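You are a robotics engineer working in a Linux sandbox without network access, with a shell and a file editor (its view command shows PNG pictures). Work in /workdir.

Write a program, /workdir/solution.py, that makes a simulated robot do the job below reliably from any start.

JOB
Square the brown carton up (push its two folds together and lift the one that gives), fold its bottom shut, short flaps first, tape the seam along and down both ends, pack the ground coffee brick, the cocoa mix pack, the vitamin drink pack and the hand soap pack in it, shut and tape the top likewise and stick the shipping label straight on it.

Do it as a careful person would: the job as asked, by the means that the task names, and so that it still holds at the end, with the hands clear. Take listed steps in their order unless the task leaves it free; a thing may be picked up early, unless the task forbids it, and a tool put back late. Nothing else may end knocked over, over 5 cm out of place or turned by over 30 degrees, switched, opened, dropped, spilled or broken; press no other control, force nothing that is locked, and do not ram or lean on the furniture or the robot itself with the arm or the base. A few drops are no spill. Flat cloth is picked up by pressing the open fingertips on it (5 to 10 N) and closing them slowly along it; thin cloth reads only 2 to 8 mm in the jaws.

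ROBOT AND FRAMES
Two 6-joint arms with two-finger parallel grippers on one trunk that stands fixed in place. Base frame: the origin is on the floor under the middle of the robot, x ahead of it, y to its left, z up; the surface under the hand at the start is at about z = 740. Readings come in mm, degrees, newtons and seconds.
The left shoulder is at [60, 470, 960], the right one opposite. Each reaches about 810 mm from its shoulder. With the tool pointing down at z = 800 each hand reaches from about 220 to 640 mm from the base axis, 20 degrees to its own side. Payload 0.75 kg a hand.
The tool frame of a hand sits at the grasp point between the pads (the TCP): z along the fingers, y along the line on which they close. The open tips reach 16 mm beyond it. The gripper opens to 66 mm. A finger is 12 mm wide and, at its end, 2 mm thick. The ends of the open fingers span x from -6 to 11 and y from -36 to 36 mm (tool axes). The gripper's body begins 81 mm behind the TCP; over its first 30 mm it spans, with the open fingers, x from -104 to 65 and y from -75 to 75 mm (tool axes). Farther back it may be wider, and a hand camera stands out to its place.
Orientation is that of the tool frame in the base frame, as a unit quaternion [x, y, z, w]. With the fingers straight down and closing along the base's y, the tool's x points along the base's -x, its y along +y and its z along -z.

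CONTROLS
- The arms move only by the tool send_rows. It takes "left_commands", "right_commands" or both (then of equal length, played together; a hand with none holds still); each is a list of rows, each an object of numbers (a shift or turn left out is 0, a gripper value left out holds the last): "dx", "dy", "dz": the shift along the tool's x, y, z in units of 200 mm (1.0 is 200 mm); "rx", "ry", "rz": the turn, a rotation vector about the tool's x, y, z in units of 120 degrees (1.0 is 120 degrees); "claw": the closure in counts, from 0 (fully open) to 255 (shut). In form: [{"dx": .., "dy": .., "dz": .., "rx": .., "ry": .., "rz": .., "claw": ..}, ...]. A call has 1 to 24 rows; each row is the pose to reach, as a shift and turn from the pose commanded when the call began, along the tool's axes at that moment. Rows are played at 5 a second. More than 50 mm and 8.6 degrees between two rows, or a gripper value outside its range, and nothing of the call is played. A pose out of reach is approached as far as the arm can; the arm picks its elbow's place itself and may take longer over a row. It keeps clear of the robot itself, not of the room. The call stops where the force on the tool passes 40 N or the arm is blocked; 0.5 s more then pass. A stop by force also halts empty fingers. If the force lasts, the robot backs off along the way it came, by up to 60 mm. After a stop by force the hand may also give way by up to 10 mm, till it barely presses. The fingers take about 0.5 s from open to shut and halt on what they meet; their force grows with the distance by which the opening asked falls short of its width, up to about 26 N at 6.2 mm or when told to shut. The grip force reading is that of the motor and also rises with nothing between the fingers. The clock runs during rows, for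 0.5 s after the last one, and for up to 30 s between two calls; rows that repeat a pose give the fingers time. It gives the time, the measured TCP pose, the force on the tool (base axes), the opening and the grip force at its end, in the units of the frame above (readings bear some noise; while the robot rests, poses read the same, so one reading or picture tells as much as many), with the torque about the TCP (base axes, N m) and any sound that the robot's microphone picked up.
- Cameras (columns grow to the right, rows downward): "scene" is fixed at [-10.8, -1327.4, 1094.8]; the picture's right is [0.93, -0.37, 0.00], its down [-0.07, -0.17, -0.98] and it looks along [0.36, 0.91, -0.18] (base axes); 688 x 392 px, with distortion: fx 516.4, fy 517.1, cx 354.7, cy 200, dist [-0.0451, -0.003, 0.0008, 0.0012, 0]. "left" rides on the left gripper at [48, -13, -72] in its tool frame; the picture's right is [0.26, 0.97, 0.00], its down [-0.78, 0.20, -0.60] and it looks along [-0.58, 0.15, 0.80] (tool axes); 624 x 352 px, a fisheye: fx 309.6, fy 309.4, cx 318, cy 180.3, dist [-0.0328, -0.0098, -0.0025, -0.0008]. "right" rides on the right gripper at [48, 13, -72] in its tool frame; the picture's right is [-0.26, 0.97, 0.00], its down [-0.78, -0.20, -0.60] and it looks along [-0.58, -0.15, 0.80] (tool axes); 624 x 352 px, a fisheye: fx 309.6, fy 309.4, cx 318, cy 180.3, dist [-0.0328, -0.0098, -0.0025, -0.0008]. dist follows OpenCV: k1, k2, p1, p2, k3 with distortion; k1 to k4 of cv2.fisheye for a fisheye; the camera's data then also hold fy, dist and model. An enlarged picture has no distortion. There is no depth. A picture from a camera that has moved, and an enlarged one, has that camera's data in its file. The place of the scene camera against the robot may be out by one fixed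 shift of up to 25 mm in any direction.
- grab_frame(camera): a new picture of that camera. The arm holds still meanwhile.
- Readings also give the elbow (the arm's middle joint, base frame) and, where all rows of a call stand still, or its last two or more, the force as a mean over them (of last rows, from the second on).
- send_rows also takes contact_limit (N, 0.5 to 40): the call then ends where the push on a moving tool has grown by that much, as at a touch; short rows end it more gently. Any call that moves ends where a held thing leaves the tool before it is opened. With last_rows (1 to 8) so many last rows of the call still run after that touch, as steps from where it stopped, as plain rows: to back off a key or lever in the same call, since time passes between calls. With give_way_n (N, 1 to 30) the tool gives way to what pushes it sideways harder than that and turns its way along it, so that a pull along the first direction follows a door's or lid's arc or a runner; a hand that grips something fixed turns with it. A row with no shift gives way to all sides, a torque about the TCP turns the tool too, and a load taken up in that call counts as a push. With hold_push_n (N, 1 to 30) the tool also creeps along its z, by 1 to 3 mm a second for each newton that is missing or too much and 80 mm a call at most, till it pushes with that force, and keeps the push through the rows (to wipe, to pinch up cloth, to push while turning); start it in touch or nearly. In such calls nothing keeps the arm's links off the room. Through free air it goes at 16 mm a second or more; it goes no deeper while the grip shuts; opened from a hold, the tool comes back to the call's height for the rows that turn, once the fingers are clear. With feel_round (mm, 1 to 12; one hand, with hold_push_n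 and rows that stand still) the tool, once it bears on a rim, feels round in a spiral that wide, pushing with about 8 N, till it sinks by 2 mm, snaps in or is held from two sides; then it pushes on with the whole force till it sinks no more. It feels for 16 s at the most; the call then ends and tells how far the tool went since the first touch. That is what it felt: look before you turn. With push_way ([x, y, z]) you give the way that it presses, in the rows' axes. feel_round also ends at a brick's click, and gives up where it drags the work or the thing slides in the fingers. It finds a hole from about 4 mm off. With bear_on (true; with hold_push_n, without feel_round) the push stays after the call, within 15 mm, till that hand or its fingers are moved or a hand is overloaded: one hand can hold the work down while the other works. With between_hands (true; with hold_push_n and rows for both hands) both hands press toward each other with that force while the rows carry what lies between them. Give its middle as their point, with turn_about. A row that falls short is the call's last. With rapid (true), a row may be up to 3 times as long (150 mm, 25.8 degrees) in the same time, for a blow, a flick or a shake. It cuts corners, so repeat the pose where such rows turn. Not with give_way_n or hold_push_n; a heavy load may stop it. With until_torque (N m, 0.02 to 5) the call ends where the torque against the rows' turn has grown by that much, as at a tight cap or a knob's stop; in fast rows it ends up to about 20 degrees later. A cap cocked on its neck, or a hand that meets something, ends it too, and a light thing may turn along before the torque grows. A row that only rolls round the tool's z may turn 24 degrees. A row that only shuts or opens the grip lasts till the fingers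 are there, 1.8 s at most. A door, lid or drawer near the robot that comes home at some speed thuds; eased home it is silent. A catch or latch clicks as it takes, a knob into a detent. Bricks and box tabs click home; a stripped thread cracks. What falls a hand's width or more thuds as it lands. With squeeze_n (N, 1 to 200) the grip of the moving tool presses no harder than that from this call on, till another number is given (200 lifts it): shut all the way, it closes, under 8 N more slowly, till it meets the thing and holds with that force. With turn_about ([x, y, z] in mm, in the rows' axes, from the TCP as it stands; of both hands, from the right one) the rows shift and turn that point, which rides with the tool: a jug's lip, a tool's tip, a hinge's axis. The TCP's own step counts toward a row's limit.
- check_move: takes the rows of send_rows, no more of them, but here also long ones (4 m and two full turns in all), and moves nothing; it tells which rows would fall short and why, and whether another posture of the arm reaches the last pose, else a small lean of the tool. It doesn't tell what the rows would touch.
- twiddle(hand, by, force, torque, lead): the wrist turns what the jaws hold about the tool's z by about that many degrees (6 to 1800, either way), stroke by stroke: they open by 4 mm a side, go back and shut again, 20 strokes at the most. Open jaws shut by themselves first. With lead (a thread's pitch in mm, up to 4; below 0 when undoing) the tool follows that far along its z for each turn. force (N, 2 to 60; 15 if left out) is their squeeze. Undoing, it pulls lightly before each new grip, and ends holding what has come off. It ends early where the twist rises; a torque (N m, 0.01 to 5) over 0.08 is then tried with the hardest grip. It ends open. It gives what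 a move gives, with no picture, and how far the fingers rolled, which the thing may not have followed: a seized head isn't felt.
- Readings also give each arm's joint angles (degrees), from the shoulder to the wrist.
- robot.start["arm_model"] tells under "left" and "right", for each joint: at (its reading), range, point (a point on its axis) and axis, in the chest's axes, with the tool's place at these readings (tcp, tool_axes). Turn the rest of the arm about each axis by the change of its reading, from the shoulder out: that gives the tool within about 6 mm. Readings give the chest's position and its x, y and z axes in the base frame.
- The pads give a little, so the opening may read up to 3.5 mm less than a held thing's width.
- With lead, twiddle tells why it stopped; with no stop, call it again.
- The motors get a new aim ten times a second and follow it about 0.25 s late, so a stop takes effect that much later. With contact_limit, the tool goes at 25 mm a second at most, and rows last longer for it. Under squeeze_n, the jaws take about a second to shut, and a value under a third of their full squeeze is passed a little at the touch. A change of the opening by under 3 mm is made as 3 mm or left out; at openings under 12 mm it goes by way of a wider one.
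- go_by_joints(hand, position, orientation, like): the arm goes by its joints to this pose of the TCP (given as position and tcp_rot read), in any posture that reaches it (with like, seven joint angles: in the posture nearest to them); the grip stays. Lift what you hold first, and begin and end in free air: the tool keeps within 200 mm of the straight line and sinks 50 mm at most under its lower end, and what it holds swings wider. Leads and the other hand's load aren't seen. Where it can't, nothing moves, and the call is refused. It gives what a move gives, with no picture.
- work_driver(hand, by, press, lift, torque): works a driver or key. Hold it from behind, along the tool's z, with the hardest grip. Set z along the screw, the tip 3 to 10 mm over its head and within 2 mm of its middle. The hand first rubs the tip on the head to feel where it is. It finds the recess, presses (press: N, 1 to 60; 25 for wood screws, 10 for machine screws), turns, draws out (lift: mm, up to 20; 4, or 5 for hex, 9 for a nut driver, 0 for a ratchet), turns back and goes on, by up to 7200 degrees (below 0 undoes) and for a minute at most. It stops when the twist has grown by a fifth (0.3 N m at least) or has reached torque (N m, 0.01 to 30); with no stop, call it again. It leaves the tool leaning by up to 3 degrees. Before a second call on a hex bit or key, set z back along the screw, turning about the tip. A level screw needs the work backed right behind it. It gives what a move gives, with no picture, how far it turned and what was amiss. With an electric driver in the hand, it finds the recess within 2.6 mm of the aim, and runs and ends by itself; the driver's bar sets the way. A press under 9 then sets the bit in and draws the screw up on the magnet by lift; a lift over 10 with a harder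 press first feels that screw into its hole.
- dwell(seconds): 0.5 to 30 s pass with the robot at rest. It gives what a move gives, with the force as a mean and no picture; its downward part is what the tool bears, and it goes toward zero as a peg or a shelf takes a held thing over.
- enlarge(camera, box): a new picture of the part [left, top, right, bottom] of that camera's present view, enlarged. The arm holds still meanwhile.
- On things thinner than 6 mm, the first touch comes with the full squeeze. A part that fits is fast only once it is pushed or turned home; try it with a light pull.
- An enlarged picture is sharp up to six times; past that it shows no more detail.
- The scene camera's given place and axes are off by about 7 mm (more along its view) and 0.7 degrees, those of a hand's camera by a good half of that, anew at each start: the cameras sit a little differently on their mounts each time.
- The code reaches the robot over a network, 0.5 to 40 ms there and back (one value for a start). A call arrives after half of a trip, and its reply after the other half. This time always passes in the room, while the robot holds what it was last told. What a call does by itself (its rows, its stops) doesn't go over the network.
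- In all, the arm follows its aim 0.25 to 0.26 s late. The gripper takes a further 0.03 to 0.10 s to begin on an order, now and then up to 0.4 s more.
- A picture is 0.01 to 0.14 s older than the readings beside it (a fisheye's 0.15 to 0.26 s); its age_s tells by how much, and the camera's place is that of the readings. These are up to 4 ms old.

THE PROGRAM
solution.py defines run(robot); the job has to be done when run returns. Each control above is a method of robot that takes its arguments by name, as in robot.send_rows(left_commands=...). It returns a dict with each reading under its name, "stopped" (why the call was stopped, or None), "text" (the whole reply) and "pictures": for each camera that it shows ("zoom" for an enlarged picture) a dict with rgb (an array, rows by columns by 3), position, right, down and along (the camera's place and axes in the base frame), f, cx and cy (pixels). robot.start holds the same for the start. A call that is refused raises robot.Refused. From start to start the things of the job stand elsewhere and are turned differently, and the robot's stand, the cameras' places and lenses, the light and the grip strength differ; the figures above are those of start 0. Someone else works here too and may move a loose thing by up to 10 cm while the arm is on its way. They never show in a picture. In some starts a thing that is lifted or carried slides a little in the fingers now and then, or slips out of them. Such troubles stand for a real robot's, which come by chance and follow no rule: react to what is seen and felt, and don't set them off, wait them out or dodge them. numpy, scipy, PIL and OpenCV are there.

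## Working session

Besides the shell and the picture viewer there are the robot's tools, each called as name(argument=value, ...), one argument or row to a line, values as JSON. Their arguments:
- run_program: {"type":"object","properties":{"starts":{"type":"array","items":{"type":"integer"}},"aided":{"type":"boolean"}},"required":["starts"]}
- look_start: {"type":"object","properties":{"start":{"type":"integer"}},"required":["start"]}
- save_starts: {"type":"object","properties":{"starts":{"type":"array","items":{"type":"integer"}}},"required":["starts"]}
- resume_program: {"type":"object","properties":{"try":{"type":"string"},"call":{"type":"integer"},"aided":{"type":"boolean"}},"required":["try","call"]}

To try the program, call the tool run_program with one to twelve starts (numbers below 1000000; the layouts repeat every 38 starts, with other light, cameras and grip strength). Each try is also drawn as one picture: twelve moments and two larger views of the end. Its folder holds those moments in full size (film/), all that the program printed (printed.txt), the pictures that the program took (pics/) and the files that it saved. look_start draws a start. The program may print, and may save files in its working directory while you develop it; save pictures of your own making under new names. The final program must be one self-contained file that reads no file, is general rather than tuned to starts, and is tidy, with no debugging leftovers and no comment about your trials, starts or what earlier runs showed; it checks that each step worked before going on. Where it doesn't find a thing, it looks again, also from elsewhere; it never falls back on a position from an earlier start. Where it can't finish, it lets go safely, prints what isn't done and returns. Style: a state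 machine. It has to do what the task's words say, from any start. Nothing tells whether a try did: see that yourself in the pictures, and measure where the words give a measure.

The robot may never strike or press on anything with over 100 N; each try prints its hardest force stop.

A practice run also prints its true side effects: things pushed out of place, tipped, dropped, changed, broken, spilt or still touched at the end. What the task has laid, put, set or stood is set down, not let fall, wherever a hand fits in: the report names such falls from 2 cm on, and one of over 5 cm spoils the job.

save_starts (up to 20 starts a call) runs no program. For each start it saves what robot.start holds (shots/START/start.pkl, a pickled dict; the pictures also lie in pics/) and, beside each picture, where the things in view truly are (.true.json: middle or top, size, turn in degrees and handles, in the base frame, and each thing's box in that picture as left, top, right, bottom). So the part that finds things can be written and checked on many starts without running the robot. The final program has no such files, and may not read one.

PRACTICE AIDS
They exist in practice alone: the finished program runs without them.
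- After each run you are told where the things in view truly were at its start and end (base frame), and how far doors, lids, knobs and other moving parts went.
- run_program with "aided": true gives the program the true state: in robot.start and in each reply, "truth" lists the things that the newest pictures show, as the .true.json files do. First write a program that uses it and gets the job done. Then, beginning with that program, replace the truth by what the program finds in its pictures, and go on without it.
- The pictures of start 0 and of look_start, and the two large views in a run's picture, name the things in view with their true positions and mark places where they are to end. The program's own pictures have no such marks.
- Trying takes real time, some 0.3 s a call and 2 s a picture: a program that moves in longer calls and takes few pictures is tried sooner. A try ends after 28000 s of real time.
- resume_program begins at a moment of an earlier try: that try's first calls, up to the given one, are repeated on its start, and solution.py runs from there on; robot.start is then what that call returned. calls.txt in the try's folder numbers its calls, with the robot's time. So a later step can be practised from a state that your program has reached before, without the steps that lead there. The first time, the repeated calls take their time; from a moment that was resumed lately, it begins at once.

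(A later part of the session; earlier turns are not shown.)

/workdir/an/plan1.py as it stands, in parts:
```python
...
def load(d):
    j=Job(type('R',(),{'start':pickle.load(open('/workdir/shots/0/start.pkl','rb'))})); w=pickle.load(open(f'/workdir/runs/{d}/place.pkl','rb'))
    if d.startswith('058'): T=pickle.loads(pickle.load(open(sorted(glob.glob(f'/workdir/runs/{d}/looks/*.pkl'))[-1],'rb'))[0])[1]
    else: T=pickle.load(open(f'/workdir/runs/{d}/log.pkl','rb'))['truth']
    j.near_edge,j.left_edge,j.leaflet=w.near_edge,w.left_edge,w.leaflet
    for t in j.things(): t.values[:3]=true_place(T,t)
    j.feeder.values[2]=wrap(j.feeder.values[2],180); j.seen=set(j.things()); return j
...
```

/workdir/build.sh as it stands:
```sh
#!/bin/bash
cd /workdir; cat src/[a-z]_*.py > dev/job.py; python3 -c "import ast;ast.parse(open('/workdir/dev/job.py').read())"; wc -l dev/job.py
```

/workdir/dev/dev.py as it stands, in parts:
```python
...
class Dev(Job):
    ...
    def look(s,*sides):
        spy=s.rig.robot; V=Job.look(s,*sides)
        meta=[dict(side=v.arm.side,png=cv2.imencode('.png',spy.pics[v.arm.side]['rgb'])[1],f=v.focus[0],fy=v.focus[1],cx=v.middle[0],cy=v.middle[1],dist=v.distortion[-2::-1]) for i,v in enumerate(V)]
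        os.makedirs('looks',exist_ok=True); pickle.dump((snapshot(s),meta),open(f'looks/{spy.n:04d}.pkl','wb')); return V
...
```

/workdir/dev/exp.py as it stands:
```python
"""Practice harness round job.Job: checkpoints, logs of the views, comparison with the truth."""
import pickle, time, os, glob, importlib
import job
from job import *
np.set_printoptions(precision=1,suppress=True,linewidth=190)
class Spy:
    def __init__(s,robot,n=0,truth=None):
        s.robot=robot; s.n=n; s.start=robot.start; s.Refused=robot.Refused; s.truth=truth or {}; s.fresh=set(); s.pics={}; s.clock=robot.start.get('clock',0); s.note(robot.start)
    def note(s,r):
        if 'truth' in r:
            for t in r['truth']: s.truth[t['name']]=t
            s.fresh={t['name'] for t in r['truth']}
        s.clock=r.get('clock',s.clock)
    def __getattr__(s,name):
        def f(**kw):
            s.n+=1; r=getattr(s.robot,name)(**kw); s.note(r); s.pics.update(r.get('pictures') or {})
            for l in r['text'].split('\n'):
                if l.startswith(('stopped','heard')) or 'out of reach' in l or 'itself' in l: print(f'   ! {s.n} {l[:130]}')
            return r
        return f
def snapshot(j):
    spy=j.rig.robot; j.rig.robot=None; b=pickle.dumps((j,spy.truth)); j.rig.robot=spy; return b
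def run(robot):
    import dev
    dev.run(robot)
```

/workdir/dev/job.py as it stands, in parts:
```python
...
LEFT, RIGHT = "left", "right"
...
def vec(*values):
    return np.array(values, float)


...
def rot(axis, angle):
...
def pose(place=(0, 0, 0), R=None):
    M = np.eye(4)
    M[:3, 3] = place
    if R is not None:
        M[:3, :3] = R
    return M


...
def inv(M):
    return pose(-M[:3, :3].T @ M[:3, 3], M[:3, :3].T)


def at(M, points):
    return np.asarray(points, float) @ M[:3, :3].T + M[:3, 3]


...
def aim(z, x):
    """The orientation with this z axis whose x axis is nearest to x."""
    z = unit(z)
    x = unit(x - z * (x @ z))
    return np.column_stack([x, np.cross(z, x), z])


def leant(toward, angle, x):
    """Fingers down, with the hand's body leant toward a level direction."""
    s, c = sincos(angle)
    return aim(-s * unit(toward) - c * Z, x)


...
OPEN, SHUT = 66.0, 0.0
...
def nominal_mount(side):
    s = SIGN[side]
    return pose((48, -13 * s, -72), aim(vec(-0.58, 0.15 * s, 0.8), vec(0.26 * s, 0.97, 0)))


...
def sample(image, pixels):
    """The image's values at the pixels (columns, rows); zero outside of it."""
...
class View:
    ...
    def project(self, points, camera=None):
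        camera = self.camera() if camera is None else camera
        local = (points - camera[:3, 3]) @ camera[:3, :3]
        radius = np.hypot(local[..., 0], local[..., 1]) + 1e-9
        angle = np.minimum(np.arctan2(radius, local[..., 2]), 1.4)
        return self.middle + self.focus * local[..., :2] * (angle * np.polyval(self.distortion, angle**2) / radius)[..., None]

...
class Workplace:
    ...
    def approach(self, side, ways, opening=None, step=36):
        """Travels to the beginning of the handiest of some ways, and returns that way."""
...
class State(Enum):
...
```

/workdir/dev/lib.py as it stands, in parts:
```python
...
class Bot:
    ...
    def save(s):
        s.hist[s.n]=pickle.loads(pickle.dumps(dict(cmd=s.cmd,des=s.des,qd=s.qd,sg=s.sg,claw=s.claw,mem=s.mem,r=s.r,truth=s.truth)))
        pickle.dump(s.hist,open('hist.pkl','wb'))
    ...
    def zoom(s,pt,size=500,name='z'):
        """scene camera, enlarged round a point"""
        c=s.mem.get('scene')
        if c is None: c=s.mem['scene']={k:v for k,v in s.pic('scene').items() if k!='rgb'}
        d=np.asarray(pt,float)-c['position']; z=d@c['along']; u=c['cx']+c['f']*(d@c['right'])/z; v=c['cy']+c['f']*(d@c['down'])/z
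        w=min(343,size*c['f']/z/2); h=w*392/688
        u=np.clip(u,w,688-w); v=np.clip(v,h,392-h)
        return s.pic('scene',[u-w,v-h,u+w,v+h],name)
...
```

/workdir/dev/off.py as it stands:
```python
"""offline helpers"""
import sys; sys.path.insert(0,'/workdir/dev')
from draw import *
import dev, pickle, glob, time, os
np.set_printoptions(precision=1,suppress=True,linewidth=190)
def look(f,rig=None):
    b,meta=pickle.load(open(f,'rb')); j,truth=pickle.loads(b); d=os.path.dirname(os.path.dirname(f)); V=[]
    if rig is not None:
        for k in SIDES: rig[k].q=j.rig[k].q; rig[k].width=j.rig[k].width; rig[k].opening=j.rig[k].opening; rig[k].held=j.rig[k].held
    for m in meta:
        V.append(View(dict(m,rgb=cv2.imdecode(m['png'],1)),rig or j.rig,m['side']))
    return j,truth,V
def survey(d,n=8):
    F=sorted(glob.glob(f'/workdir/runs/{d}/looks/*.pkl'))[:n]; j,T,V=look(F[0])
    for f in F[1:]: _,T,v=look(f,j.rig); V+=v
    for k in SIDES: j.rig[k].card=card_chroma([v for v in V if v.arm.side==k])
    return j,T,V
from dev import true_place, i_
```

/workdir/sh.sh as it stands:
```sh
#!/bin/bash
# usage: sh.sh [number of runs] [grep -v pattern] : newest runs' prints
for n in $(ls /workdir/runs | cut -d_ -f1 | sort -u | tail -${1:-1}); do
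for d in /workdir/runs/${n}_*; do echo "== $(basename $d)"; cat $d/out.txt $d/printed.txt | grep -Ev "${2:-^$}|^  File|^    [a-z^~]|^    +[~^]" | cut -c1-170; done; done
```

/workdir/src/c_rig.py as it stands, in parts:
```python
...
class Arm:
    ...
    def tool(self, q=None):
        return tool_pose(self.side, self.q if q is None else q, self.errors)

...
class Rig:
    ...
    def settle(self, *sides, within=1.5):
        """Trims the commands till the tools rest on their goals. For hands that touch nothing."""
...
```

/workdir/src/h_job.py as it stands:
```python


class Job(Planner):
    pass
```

```bash
cd /workdir; cat dev/steps.py
```

```text
from lib import *
import lib
L,R_='left','right'
DRY=hasattr(lib,'DRY')
def fr(b,end):
    if DRY: return b.mem['dry']
    return frame(b,end)
def spread_left(b,F):
    c,u,v=F; h=c+77*v; ax=np.cross(Z,v)
    G0=T(h+58*Z,leant(-u,24,-1))
    def G(phi): return about(G0,h,ax,phi)
    A=T(G0[:3,3],G(14)[:3,:3])
    W=[A@T([0,0,-45]),A,G(14),G(40),G(60),G(80),G(60),G(40)]
    goto(b,L,W,60,0); b.move(left=W[1],v=12); b.move(left=W[2],v=4,claws={L:[110,160,210,255]}); b.grip(L,255)
    ok(b,b.move(left=W[3:],v=10)); b.grip(L,100); b.move(left=[W[-1]@T([0,0,-50]),shift(W[-1]@T([0,0,-60]),[0,110,30])])
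def short(b,F,sg):
    """sg 1 far, -1 near"""
    c,u,v=F; k=R_; n=-sg*u; h=c+sg*110*u-4*Z+18*v; ax=np.cross(Z,n)
    G0=T(h+60*Z,leant(-v,16,-1))
    def G(phi): return about(G0,h,ax,phi)
    sy=-np.sign(G0[:3,1]@n)
    def Fg(w): return np.array([0,w/2*sy,16])
    def P(phi,r,l,w,y=0): return tip(arc(h,n,phi,r)-y*v,G(l)[:3,:3],Fg(w))
    A=T(G0[:3,3],G(8)[:3,:3])
    W1=[A@T([0,0,-42]),A,G(8),G(25),G(57)]
    W2=[P(59,44,57,w) for w in (20,42,64)]
    W3=[P(phi,r,le,64,3) for phi,r,le in ((70,44,50),(80,44,38),(92,44,25),(110,44,10),(122,44,5))]
    W4=[shift(P(100,48,5,64,3),10*Z),shift(P(90,48,5,64,3),105*Z)]
    goto(b,k,W1+W2+W3+W4,60,0); ok(b,b.move(right=W1[1:3],v=12)); b.grip(k,255)
    ok(b,b.move(right=W1[3:],v=8))
    b.push[k]=[(-3*Z,Fg(0))]
    b.rows({k:[W2[0]]*2+[W2[1]]*2+[W2[2]]*2},{k:[178,178,93,93,8,8]})
    b.push[k]=[(-3*Z,Fg(64))]
    ok(b,b.move(right=W3,v=7,hold=1)); fs(b,'deep'); b.push[k]=[]
    b.move(right=W4,v=15); fs(b,'short')
def longs(b,F):
    c,u,v=F; k=R_; l=L
    b.move(right=shift(b.des[k],-170*v+15*Z),claws={k:255})
    s,co=sc(30); R=rot(u,-15)@aimx(s*u-co*Z,-v); Fg=np.array([0,34*np.sign(R[:,1]@u),16])
    W=[tip(c+a*u+36*v+z*Z,R,Fg) for a,z in ((58,110),(58,45),(54,15),(47,-2))]
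    goto(b,l,W,0,0); b.move(left=W[1],v=12); b.push[l]=[(-4*Z,END)]; b.move(left=W[2],v=6); b.push[l]=[(-8*Z,END)]; b.move(left=W[3],v=5); fs(b,'hold')
    c,u,v=fr(b,b.mem['end']); h=c-75*v+35*u; R=leant(-v,45,1)
    def P(phi,r=58): s,co=sc(phi); return tip(arc(h,v,phi,r)+7*(-co*v+s*Z),R,END)
    W=[shift(P(0),-30*v+60*Z),shift(P(0),-15*v)]+[P(a) for a in range(0,91,15)]
    goto(b,k,W,255,0); b.move(right=W[1],v=12); ok(b,b.move(right=W[2:6],v=6))
    b.push[k]=[(-4*Z+3*v,END)]; ok(b,b.move(right=W[6:8],v=6)); b.push[k]=[(-9*Z,END)]; b.move(right=W[8],v=5); fs(b,'right long')
    b.push[l]=[]; b.move(left=[b.des[l]@T([0,0,-90]),shift(b.des[l]@T([0,0,-90]),60*v+30*Z)],v=14)
    h=c+75*v-45*u; R=rot(v,-15)@leant(v,40,1)
    def P(phi,r=58): s,co=sc(phi); return tip(arc(h,-v,phi,r)+7*(co*v+s*Z),R,END)
    W=[shift(P(-36),45*v+80*Z),shift(P(-36),40*v),P(-36),P(-15)]+[P(a) for a in range(0,91,15)]
    goto(b,l,W,255,0); b.move(left=W[1:3],v=12); ok(b,b.move(left=W[3:-2],v=7))
    b.push[l]=[(-6*Z,END)]; b.move(left=W[-2:],v=6); fs(b,'shut')
    b.push[l]=[]; b.move(left=shift(b.des[l],15*v+75*Z),v=12)
    R=rot(Z,-20)@leant(-u,38,-1)
    W=[tip(c-62*u+z*Z,R,END) for z in (75,55,3)]
    goto(b,l,W,0,0); b.move(left=W[1],v=12); b.push[l]=[(-10*Z,END)]; b.move(left=W[2],v=7)
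    b.push[k]=[]; b.move(right=shift(b.des[k],-100*v+110*Z),v=20); fs(b,'span')
def fetch_gun(b):
    k=R_; G=gunframe(b.truth['red tape gun']); s,co=sc(30); H=T([-40-142,34,-10],aimx([s,0,-co],X)); b.mem['H']=H; b.mem['G0']=G
    W=[shift(G@H,[0,0,150]),G@H@T([0,0,-50]),G@H]
    goto(b,k,W,90,60); b.move(right=W,v=20); b.grip(k,255); b.mem['biasright']=np.array([-2,0,11.]); b.move(right=shift(W[-1],[0,0,200]),v=15)
def gunpose(b,F,a,z,al): c,u,v=F; return gunat(c+a*u+z*Z,-u,al)@b.mem['H']
def put_gun(b):
    k=R_; G=b.mem['G0']; H=b.mem['H']; W=[shift(G@H,200*Z),shift(G@H,30*Z),shift(G@H,-2*Z)]
    b.push[k]=[]; b.mem['biasright']=np.array([0,0,6.]); goto(b,k,W,None,60); b.move(right=W[1],v=20); b.move(right=W[2],v=6)
    b.mem['biasright']=0*Z; b.move(right=W[2]); b.grip(k,90,3); b.move(right=[G@H@T([0,0,-50]),shift(G@H,200*Z)],v=20)
def clamps(C,sgx,pitch,gap,up=1):
    """C: frame at the clamp axis (x=u,y=v); up: housing up (1) or down"""
    out={}
    for k,sg in ((L,1),(R_,-1)):
        s,c=sc(pitch); z=-sg*c*Y-s*Z; R=aimx(z,-up*Z); t=np.array([-6. if up*pitch>0 else 11. if pitch else 0,0,16])
        if abs(pitch)<1: t=np.array([2.5,0,16])
        M=T(sg*(78.7+gap)*Y,R)@T(-np.array([2.5,0,16]))
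        out[k]=C@shift(M,sg*Y*(8.5*abs(s)))
    return out
def claw(w): return float(np.clip(255*(1-w/66),0,255))
def settle(b,**W):
    for i in range(2):
        e={k:M[:3,3]-b.pose(k)[:3,3] for k,M in W.items()}
        if DRY or max(np.linalg.norm(x) for x in e.values())<2: break
        for k in e: b.mem['bias'+k]=b.mem.get('bias'+k,0)+e[k]
        b.move(**W)
    print('   settle',i,{k[0]:(b.mem.get('bias'+k),M[:3,3]-b.pose(k)[:3,3]) for k,M in W.items()})
def packframe(b,name):
    t=b.truth[name]; return T(t['centre'],rot(Z,t['yaw'])),np.array(t['size'])
def above(k,M,z,reach=560):
    """M lifted to height z, leant toward the shoulder as far as the reach asks"""
    M=T([*M[:2,3],z],M[:3,:3]); d=unit((SH[k]-M[:3,3])*[1,1,0])
    for a in range(0,50,2):
        N=about(M,M[:3,3],np.cross(Z,d),a)
        if np.linalg.norm(ap(N,[0,0,-200])-SH[k])<reach: break
    return N
def carry(b,name,D,lean=0,off=0,high=980):
    """D: pose of the pack's middle at the end; its x is the tool's x"""
    k=L; P,sz=packframe(b,name); s,c=sc(lean); H=T([off,0,sz[2]/2-3],aimx([s,0,-c],X))
    opts=[]
    for f in (0,180):
        G=P@T(R=rot(Z,f))@H; E=D@H; W=[shift(G,45*Z),G,above(k,G,high)]
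        for q in b.ik(k,G):
            for qe in b.ik(k,E):
                if min(margin(q),margin(qe))>8 and q[4]>0 and qe[4]>0: opts.append((np.abs(q-qe).sum()+.3*np.abs(q-b.q(k)).sum()+3*max(0,70-q[2]),f,q,qe,W))
    _,f,q,qe,W=min(opts,key=lambda o:o[0]); E=D@H; print('   carry',name,np.round(q),np.round(qe))
    b.swing(k,W[2],like=q,claws={k:claw(sz[1]+14)}); b.move(left=W[0],v=25); settle(b,left=W[0]); ok(b,b.move(left=W[1],v=10))
    b.grip(k,255,2,squeeze_n=10); print('   grip',b.width(k),b.r['left_grip_force'],b.lag(k)); b.move(left=shift(W[1],40*Z),v=10); print('   lifted',b.force(k),b.lag(k))
    E1=shift(E,(95 if high>950 else 50)*Z)
    b.move(left=W[2],v=25); b.swing(k,above(k,E,high),like=qe); b.move(left=E1,v=20); settle(b,left=E1); b.pic('scene'); b.pic(k,name='l')
    print('   in hand',ap(b.pose(k)@inv(H),[0,0,0])-b.truth[name]['centre'])
    ok(b,b.move(left=shift(E,25*Z),v=15)); settle(b,left=b.des[k]); ok(b,b.move(left=E,v=6)); print('   down',b.force(k),b.lag(k))
    b.grip(k,claw(sz[1]+10),3); b.move(left=[E@T([0,0,-30]),E1,above(k,E,high)],v=15); b.pic(k); b.thing(name); print('   aimed',D[:3,3])
def flapholds(C,phi,lean=14):
    """both hands on the long flaps, spread by phi"""
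    out={}
    for k,sg in ((L,1),(R_,-1)):
        G=T([0,sg*77,58],leant(-X,20 if sg>0 else -5,-1)); ax=np.cross(Z,sg*Y); h=np.array([0,sg*77,0])
        out[k]=C@T(about(G,h,ax,phi)[:3,3],about(G,h,ax,max(phi,lean))[:3,:3])
    return out
def cframe(F): c,u,v=F; return T(c,np.column_stack([u,v,Z]))
def back(w,d): return {k:M@T([0,0,-d]) for k,M in w.items()}
def up(w,d): return {k:shift(M,d*Z) for k,M in w.items()}
```

View /workdir/start0/pics/000_scene.png

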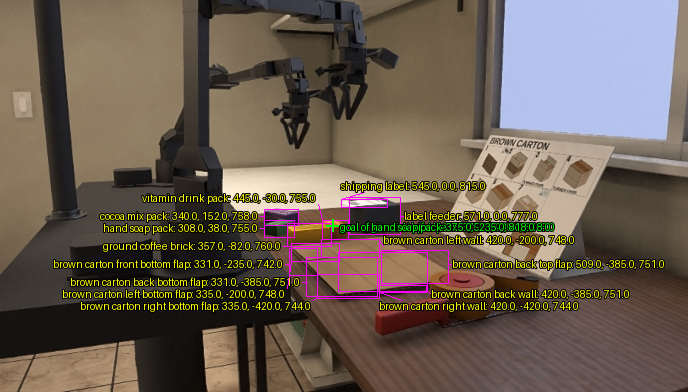

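```bash
cd /workdir; ./sh.sh 3; echo > dev/trial.py; rm src/h_job.py; ls runs | tail -20; nproc; free -g; df -h /workdir | tail -1
```

```text
== 063_start13
0.6 from /workdir/runs/062_start13/ck/0151_SQUARE_UP_t256.pkl
151 t=256 SQUARE_UP
  152 l[-137,0,31] lag[-3,0,2] F[-4,-2,2] w0  T[345,-129,742] yaw -84 tilt 0 lW2
  153 r[282,-2,30] lag[-1,-2,-1] F[1,1,1] w0  T[345,-129,742] yaw -84 tilt 0 lW2
  154 l[-134,-1,6] lag[-3,-1,1] F[-5,-2,2] w0 r[281,-2,6] lag[0,-2,-1] F[1,1,2] w0  T[345,-129,742] yaw -84 tilt 0 lW2
  155 l[-131,-1,5] lag[1,-1,0] F[-5,-2,1] w0 r[280,0,7] lag[-1,0,0] F[0,-2,-1] w0  T[345,-129,742] yaw -84 tilt 0 lW2
  156 l[-121,3,3] lag[-1,3,4] F[-13,-4,10] w0 r[269,2,3] lag[0,2,2] F[1,2,1] w0  T[345,-129,742] yaw -84 tilt 0 lW2
  157 l[-118,4,3] lag[2,4,4] F[-15,-1,7] w0 r[268,2,3] lag[-1,2,2] F[11,2,1] w0  T[345,-129,742] yaw -84 tilt 0 lW2
  158 l[-117,4,3] lag[3,4,4] F[-29,-1,7] w0 r[269,0,2] lag[0,0,1] F[25,3,1] w0  T[345,-129,742] yaw -84 tilt 0 lW2
  159 l[-116,5,4] lag[4,5,4] F[-32,-3,6] w0 r[269,1,18] lag[1,1,4] F[22,2,-2] w0  T[345,-129,742] yaw -84 tilt 0 lW7
  160 l[-116,5,3] lag[4,5,4] F[-22,-1,6] w0 r[266,-1,36] lag[1,-1,3] F[16,0,-1] w0  T[345,-129,742] yaw -84 tilt 0 lW14
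  161 l[-116,5,3] lag[4,5,4] F[-16,-1,9] w0 r[256,3,64] lag[1,3,5] F[12,-1,0] w0  T[345,-129,742] yaw -84 tilt 0 lW25
  162 l[-117,4,3] lag[3,4,4] F[-3,4,3] w0 r[243,2,85] lag[1,2,5] F[8,0,1] w0  T[345,-129,742] yaw -84 tilt 0 lW35
  163 l[-117,4,3] lag[2,4,5] F[-2,2,4] w0 r[227,3,105] lag[0,3,5] F[7,-1,1] w0  T[345,-129,742] yaw -84 tilt 0 lW45
  164 l[-117,4,3] lag[2,4,4] F[-1,3,3] w0 r[210,4,121] lag[0,3,5] F[6,-1,2] w0  T[345,-129,742] yaw -84 tilt 0 lW54
  165 l[-117,4,3] lag[2,4,3] F[1,4,1] w0 r[193,5,133] lag[0,4,5] F[7,-4,7] w0  T[345,-129,742] yaw -84 tilt 0 lW62
  166 l[-118,3,3] lag[1,2,-1] F[3,3,-2] w0 r[178,5,142] lag[0,5,5] F[8,-2,10] w0  T[345,-129,742] yaw -84 tilt 0 lW68
  167 l[-118,0,4] lag[0,0,-4] F[1,4,-4] w0 r[162,5,148] lag[-1,5,6] F[7,-1,7] w0  T[345,-129,742] yaw -84 tilt 0 lW74
  168 l[-120,0,12] lag[0,0,-2] F[4,2,-2] w0 r[142,5,154] lag[-1,5,8] F[7,-2,13] w0  T[345,-129,742] yaw -84 tilt 0 lW81
  169 l[-120,-2,17] lag[1,-2,-3] F[4,2,-3] w0 r[123,5,157] lag[-2,4,10] F[4,-2,13] w0  T[345,-129,742] yaw -84 tilt 0 lW88
  170 l[-126,-1,25] lag[1,-1,-3] F[4,2,-4] w0 r[96,5,156] lag[-5,4,13] F[3,-2,16] w0  T[345,-129,742] yaw -84 tilt 0 lW98
  171 at100 T[345,-129,742] yaw -84 tilt 0 lW98 [-1,-1,-3] [3,6,13]
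  172 l[-50,1,177] lag[-46,0,-10] F[-6,-2,0] w0  T[345,-129,742] yaw -84 tilt 0 lW99
   ! 173 left hand out of reach, approached as far as the arm can: row 5 (row 5: the arm would meet the other arm; short by 6.0 mm and 6.0 
  173 l[-26,3,181] lag[-22,1,-5] F[-7,-2,0] w0  T[345,-129,742] yaw -84 tilt 0 lW99
   ! 174 left hand out of reach, approached as far as the arm can: row 3 (row 3: the arm would meet the other arm; short by 8.0 mm and 0.0 
  174 l[-24,-7,163] lag[-20,-9,1] F[-2,1,12] w0  T[345,-129,742] yaw -84 tilt 0 lW99
  175 r[146,0,184] lag[0,0,2] F[-3,4,0] w0  T[345,-129,742] yaw -84 tilt 0 lW98
  176 l[-102,-40,119] lag[-19,-41,1] F[7,4,5] w0  T[345,-129,742] yaw -84 tilt 0 bB-2 fB1 lB4 lW135
  177 l[-3,17,213] lag[-26,15,14] F[-7,-2,0] w0  T[345,-129,742] yaw -84 tilt 0 bB-1 fB1 lB1 lW76
  178 squared T[345,-129,742] yaw -84 tilt 0 bB-1 fB1 lB1 lW76
== 064_start13
0.6 from /workdir/runs/063_start13/ck/0151_SQUARE_UP_t256.pkl
151 t=256 SQUARE_UP
touch {'left': np.float64(5.484089825921011), 'right': np.float64(4.079690113092639)}
0 0 w2.0 [array([-104.2,   -0.6,    5.1]), array([259.3,  -0.4,   0.3])] | 5: w2.0 F-9,6 z5 | 9: w2.0 F-6,10 z6 | 13: w2.0 F-9,9 z6 | 17: w2.0 F-3,1 z8 | 21: w2.0 F-1,1 z
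0 2.5 w2.0 [array([-107.5,    2.3,    7.6]), array([255.8,   3.6,   5.5])] | 5: w2.0 F-11,-1 z12 | 9: w2.0 F-9,-0 z12 | 13: w2.0 F-10,1 z13 | 17: w2.0 F-8,-0 z14 | 21: w2
   ! 191 stopped in row 1 (left hand): the force on the tool passed its limit at 46 N (the readings are from after the stop); the commanded
/job.py", line 807, in settle
job.Stopped: stopped in row 1 (left hand): the force on the tool passed its limit at 46 N (the readings are from after the stop); the commanded pose is now the measured o
== 065_start13
0.6 from /workdir/runs/064_start13/ck/0151_SQUARE_UP_t256.pkl
151 t=256 SQUARE_UP
touch {'left': np.float64(5.059735692273364), 'right': np.float64(4.061326443521386)} [-5.3 10.5 14.8] [-5.5 -2.1 14.5]
0 w2.0 [array([-113.2,    0.6,    0.3]), array([257. ,   1.2,   3.5])] | 5: w2.0 F-17,0 z0,10 | 9: w2.0 F-6,0 z1,11 | 13: w2.0 F-7,1 z1,12 | 17: w2.0 F-5,1 z2,12 | 21: w2
   ! 174 stopped in row 1 (right hand): the force on the tool passed its limit at 41 N (the readings are from after the stop); the commande
job.py", line 807, in settle
job.Stopped: stopped in row 1 (right hand): the force on the tool passed its limit at 41 N (the readings are from after the stop); the commanded pose is now the measured 
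057_start15
057_start17
057_start3
057_start5
057_start6
057_start9
058_start10
058_start2
058_start4
058_start8
059_start0
059_start13
059_start2
059_start4
060_start13
061_start13
062_start13
063_start13
064_start13
065_start13
2
               total        used        free      shared  buff/cache   available
Mem:               3           0           3           0           0           3
Swap:              0           0           0
/dev/vda        252G  2.5G   79G   4% /
```

```bash
cd /workdir; head -c 1500 an/tips.py; echo; head -c 1200 an/tips2.py; ls pics | head -50; cat runs/065_start13/out.txt | cut -c1-400; cat runs/064_start13/out.txt | cut -c1-400 | head; cat runs/062_start13/out.txt | tail -8; cat sheet.py
```

```text
from sv import *
ims=[]
for f in sorted(glob.glob('/workdir/runs/057*/log.pkl')):
    L,rig,V=load(f); vals,err=pickle.load(open(f.replace('log.pkl','fit.pkl'),'rb'))
    row=[]
    for k in SIDES:
        rig[k].errors=err[k]; Vk=[v for v in V if v.arm.side==k]; med=np.percentile([v.rgb for v in Vk],70,axis=0).astype(np.float32); v=Vk[0]
        y,z=np.meshgrid(np.arange(-55,55,.25),np.arange(30,-15,-.25)); P=at(rig[k].tool(v.q),np.stack([11+0*y,y,z],-1))
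        im=np.clip(sample(med,v.project(P))*1.3,0,255).astype(np.uint8)
        im[56]=(0,255,0); im[:,220-132]=(0,255,0); im[:,220+132]=(0,255,0); cv2.putText(im,f[18:-8]+k[0]+str(err[k][9:12].round(1)),(100,20),0,.45,(255,255,0)); row.append(im)
    ims.append(np.hstack(row))
sheet(ims,2)

from sv import *
from scipy.optimize import least_squares
def survey(V,c):
    th=[c]; gx,gy=np.meshgrid(MAP_X,MAP_Y,indexing='ij'); al=gx<700; ms=[]
    for t in [Gun(),Feeder()]+packs():
        m=find(t,V,allowed=al if not isinstance(t,Gun) else None); th.append(t); ms.append(m)
        if isinstance(t,Gun): g=at(t.frame(),[-103,58,0]); al=al&(np.hypot(gx-g[0],gy-g[1])>130)
        if isinstance(t,Feeder): t.values[2]=wrap(t.values[2],180)
    return th,ms
def tips(Vk):
    v=Vk[0]; light=np.percentile([u.rgb.max(2) for u in Vk],75,axis=0); out=[]
    for s in(-1,1):
        p=v.project(at(v.arm.tool(v.q),[[8.5,34*s,16],[8.5,44*s,-4]])); d=unit(p[0]-p[1])
        g=np.stack(np.meshgrid(*[np.arange(-45,45,.25)]*2),-1)+p[0]; I=sample(light.astype(np.float32),g)
        lo,hi=np.percentile(I,(8,70)); dark=(I<(lo+hi)/2).astype(np.uint8); n,lab,st,_=cv2.connectedComponentsWithStats(dark); G=g[lab==1+st[1:,4].argmax()]
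        r=G@d; out.append(G[r>r.max()-1].mean(0))
    return np.array(out)
if __name__=='__main__':
  R={k:[] for k in SIDES}
  for f in sorted(glob.glob('/workdir/runs/057*/log.pkl')):
    L,rig,V=load(f,16); c=Carton(); c.values[:3]=truth(L,c); T={k:tips([v for v in Vlay.png
o.png
s.png
sheet_a.png
sheet_b.png
tab.png
0.6 from /workdir/runs/064_start13/ck/0151_SQUARE_UP_t256.pkl
151 t=256 SQUARE_UP
touch {'left': np.float64(5.059735692273364), 'right': np.float64(4.061326443521386)} [-5.3 10.5 14.8] [-5.5 -2.1 14.5]
0 w2.0 [array([-113.2,    0.6,    0.3]), array([257. ,   1.2,   3.5])] | 5: w2.0 F-17,0 z0,10 | 9: w2.0 F-6,0 z1,11 | 13: w2.0 F-7,1 z1,12 | 17: w2.0 F-5,1 z2,12 | 21: w2.0 F-4,-1 z7,13
   ! 174 stopped in row 1 (right hand): the force on the tool passed its limit at 41 N (the readings are from after the stop); the commande
job.py", line 807, in settle
    self.stay(off)
    ~~~~~~~~~^^^^^
  File "/workdir/dev/job.py", line 785, in stay
    self.play({side: [self[side].goal_q] * rows for side in sides}, openings, **options)
    ~~~~~~~~~^^^^^^^^^^^^^^^^^^^^^^^^^^^^^^^^^^^^^^^^^^^^^^^^^^^^^^^^^^^^^^^^^^^^^^^^^^^
  File "/workdir/dev/job.py", line 723, in play
    self.send({side: steps[side][first:first + ROWS_PER_CALL] for side in tracks}, options)
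    ~~~~~~~~~^^^^^^^^^^^^^^^^^^^^^^^^^^^^^^^^^^^^^^^^^^^^^^^^^^^^^^^^^^^^^^^^^^^^^^^^^^^^^^
  File "/workdir/dev/dev.py", line 11, in send
    try: Rig.send(s,steps,options)
         ~~~~~~~~^^^^^^^^^^^^^^^^^
  File "/workdir/dev/job.py", line 744, in send
    raise Stopped(reply["stopped"])
job.Stopped: stopped in row 1 (right hand): the force on the tool passed its limit at 41 N (the readings are from after the stop); the commanded pose is now the measured one

0.6 from /workdir/runs/063_start13/ck/0151_SQUARE_UP_t256.pkl
151 t=256 SQUARE_UP
touch {'left': np.float64(5.484089825921011), 'right': np.float64(4.079690113092639)}
0 0 w2.0 [array([-104.2,   -0.6,    5.1]), array([259.3,  -0.4,   0.3])] | 5: w2.0 F-9,6 z5 | 9: w2.0 F-6,10 z6 | 13: w2.0 F-9,9 z6 | 17: w2.0 F-3,1 z8 | 21: w2.0 F-1,1 z8
0 2.5 w2.0 [array([-107.5,    2.3,    7.6]), array([255.8,   3.6,   5.5])] | 5: w2.0 F-11,-1 z12 | 9: w2.0 F-9,-0 z12 | 13: w2.0 F-10,1 z13 | 17: w2.0 F-8,-0 z14 | 21: w2.0 F-8,0 z15
   ! 191 stopped in row 1 (left hand): the force on the tool passed its limit at 46 N (the readings are from after the stop); the commanded
/job.py", line 807, in settle
    self.stay(off)
    ~~~~~~~~~^^^^^
  File "/workdir/dev/job.py", line 785, in stay
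    ~~~~~~~~~~~~^^^^
  File "/workdir/dev/dev.py", line 35, in open_up
    try: Job.open_up(s,f)
         ~~~~~~~~~~~^^^^^
  File "/workdir/dev/job.py", line 1673, in open_up
    raise Trouble("the carton did not open")
job.Trouble: the carton did not open

import sys
from PIL import Image, ImageDraw
def sheet(fs,out,cols=3,scale=1.0,label=True):
    ims=[Image.open(f).convert('RGB') for f in fs]
    ims=[i.resize((int(i.width*scale),int(i.height*scale)),Image.LANCZOS) if scale!=1 else i for i in ims]
    w=max(i.width for i in ims);h=max(i.height for i in ims)
    rows=(len(ims)+cols-1)//cols
    S=Image.new('RGB',(w*cols,h*rows))
    for k,(i,f) in enumerate(zip(ims,fs)):
        if label: ImageDraw.Draw(i).text((3,3),'/'.join(f.split('/')[-3:]),fill=(0,255,0))
        S.paste(i,((k%cols)*w,(k//cols)*h))
    S.save(out)
if __name__=='__main__':
    sheet(sys.argv[4:],sys.argv[1],int(sys.argv[2]),float(sys.argv[3]))
```

```bash
cd /workdir; cat > dev/trial.py <<'E'
from exp import *
def patch(Dev):
    def square_up(s):
        rig=s.rig
        M=pose((400,20,860),leant(Y,0,-X))
        s.approach(LEFT,[[M]],SHUT); rig.settle(LEFT)
        T=rig[LEFT].tool()
        for sg in (-1,):
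            tg=at(T,(0,0,-5))
            tools=[pose(tg+off,aim(-off,rot(Z,r)@X)@rot(X,-14))@inv(nominal_mount(RIGHT)) for off in (vec(0,-170,25),) for r in range(0,360,30)]
            tools=[pose(tg+vec(0,-175,12),aim(vec(0,175,-12),x)@rot(X,-10))@inv(nominal_mount(RIGHT)) for x in (X,-X)]
            s.approach(RIGHT,[[t] for t in tools],OPEN); s.look(RIGHT)
            r=rig.robot.enlarge(camera='right',box=[210,60,430,200]); pickle.dump(r['pictures']['zoom'],open('zoom.pkl','wb'))
        return State.DONE
    Dev.square_up=square_up
E
./build.sh
```

```text
1762 dev/job.py
```

resume_program(
  try="062_start13",
  call=151,
  aided=true,
)

```text
start 13: the program ran to its end; ended at 267 s after 8 calls; force stops 0; side effects: none; picture: runs/066_start13/film.png
truly, at the start (base frame, mm): brown carton middle [380.0, -203.0, 742.0], turned 23.0 degrees; ground coffee brick middle [338.0, 23.0, 760.0], turned 2.0 degrees; brown carton inside top [398.0, -244.0, 818.0], turned 23.0 degrees; cocoa mix pack middle [322.0, 152.0, 758.0], turned -155.0 degrees; vitamin drink pack middle [494.0, 144.0, 755.0], turned 96.0 degrees; hand soap pack middle [437.0, 304.0, 755.0], turned -178.0 degrees; shipping label middle [603.0, 86.0, 815.0], turned -110.0 degrees; brown carton left wall middle [348.0, -216.0, 748.0], turned to 2.0 degrees (shut 90.0, open 0.0); brown carton left bottom flap middle [381.0, -295.0, 748.0], turned to 0.0 degrees (shut 90.0, open 0.0); brown carton front bottom flap middle [415.0, -285.0, 742.0], turned to 0.0 degrees (shut 90.0, open 0.0); brown carton left top flap middle [315.0, -138.0, 748.0], turned to 0.0 degrees (shut 90.0, open 0.0); brown carton back wall middle [518.0, -144.0, 751.0], turned to 178.0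 degrees (shut 90.0, open 0.0); brown carton front top flap middle [346.0, -121.0, 742.0], turned to 0.0 degrees (shut 90.0, open 0.0); brown carton back bottom flap middle [553.0, -226.0, 751.0], turned to 0.0 degrees (shut 90.0, open 0.0); brown carton back top flap middle [484.0, -62.0, 751.0], turned to 0.0 degrees (shut 90.0, open 0.0); brown carton right bottom flap middle [584.0, -209.0, 744.0], turned to -0.0 degrees (shut 90.0, open 0.0)
truly, at the end (base frame, mm): brown carton middle [345.0, -129.0, 742.0], turned -84.0 degrees; ground coffee brick middle [555.0, 326.0, 760.0], turned 0.0 degrees; brown carton inside top [301.0, -133.0, 818.0], turned -84.0 degrees; cocoa mix pack middle [316.0, 329.0, 758.0], turned -179.0 degrees; vitamin drink pack middle [494.0, 144.0, 755.0], turned 96.0 degrees; hand soap pack middle [437.0, 304.0, 755.0], turned -178.0 degrees; shipping label middle [603.0, 86.0, 815.0], turned -110.0 degrees; brown carton left top flap middle [426.0, -85.0, 748.0], turned to 0.2 degrees (shut 90.0, open 0.0); brown carton left wall middle [341.0, -94.0, 748.0], turned to 2.0 degrees (shut 90.0, open 0.0); brown carton front top flap middle [433.0, -119.0, 742.0], turned to 0.1 degrees (shut 90.0, open 0.0); brown carton left bottom flap middle [257.0, -103.0, 748.0], turned to 0.0 degrees (shut 90.0, open 0.0); brown carton front bottom flap middle [257.0, -138.0, 742.0], turned to 0.1 degrees (shut 90.0, open 0.0); brown carton back top flap middle [449.0, -268.0, 751.0], turned to 0.4 degrees (shut 90.0, open 0.0); brown carton back wall middle [361.0, -278.0, 751.0], turned to 178.0 degrees (shut 90.0, open 0.0); label feeder middle [628.0, 77.0, 777.0], turned -110.0 degrees; brown carton right top flap middle [449.0, -303.0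, 744.0], turned to 0.0 degrees (shut 90.0, open 0.0)
truly, parts that move: brown carton left wall turns from 90 (shut) to 0 (open) degrees: 2 at the start, 2 to 2 on the way, 2 at the end; brown carton left bottom flap turns from 90 (shut) to 0 (open) degrees: 0 at the start, 0 to 0 on the way, 0 at the end; brown carton front bottom flap turns from 90 (shut) to 0 (open) degrees: 0 at the start, 0 to 0.1 on the way, 0.1 at the end; brown carton left top flap turns from 90 (shut) to 0 (open) degrees: 0 at the start, 0 to 0.2 on the way, 0.2 at the end; brown carton back wall turns from 90 (shut) to 0 (open) degrees: 178 at the start, 178 to 178 on the way, 178 at the end; brown carton front top flap turns from 90 (shut) to 0 (open) degrees: 0 at the start, 0 to 0.1 on the way, 0.1 at the end; brown carton back bottom flap turns from 90 (shut) to 0 (open) degrees: 0 at the start, 0 to 0.4 on the way, 0.4 at the end; brown carton back top flap turns from 90 (shut) to 0 (open) degrees: 0 at the start, 0 to 0.4 on the way, 0.4 at the end
```

```bash
cd /workdir; cat runs/066*/out.txt; cat > an/prof.py <<'E'
import sys; sys.path.insert(0,'/workdir/dev')
from off import *
j,T,V=look(sorted(glob.glob('/workdir/runs/066*/looks/*'))[-1]); v=V[0]; M=j.rig[LEFT].tool()
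x,z=np.meshgrid(np.arange(-40,40,.1),np.arange(-35,30,.1)); P=at(M,np.stack([x,0*x,z],-1))
im=np.clip(sample(v.rgb,v.project(P))*1.6,0,255).astype(np.uint8)
for a in range(-40,40,10): im[::4,(a+40)*10]=(0,255,0)
for a in (-20,-10,0,16): im[(a+35)*10,::4]=(0,255,0)
z=pickle.load(open(glob.glob('/workdir/runs/066*/zoom.pkl')[0],'rb'))
zi=np.clip(z['rgb']*1.6,0,255).astype(np.uint8); zi=cv2.resize(zi,(int(zi.shape[1]*650/zi.shape[0]),650))
Image.fromarray(np.hstack([im,zi])).save('/workdir/pics/s.png')
E
python3 an/prof.py
```

```text
0.6 from /workdir/runs/065_start13/ck/0151_SQUARE_UP_t256.pkl
151 t=256 SQUARE_UP
```

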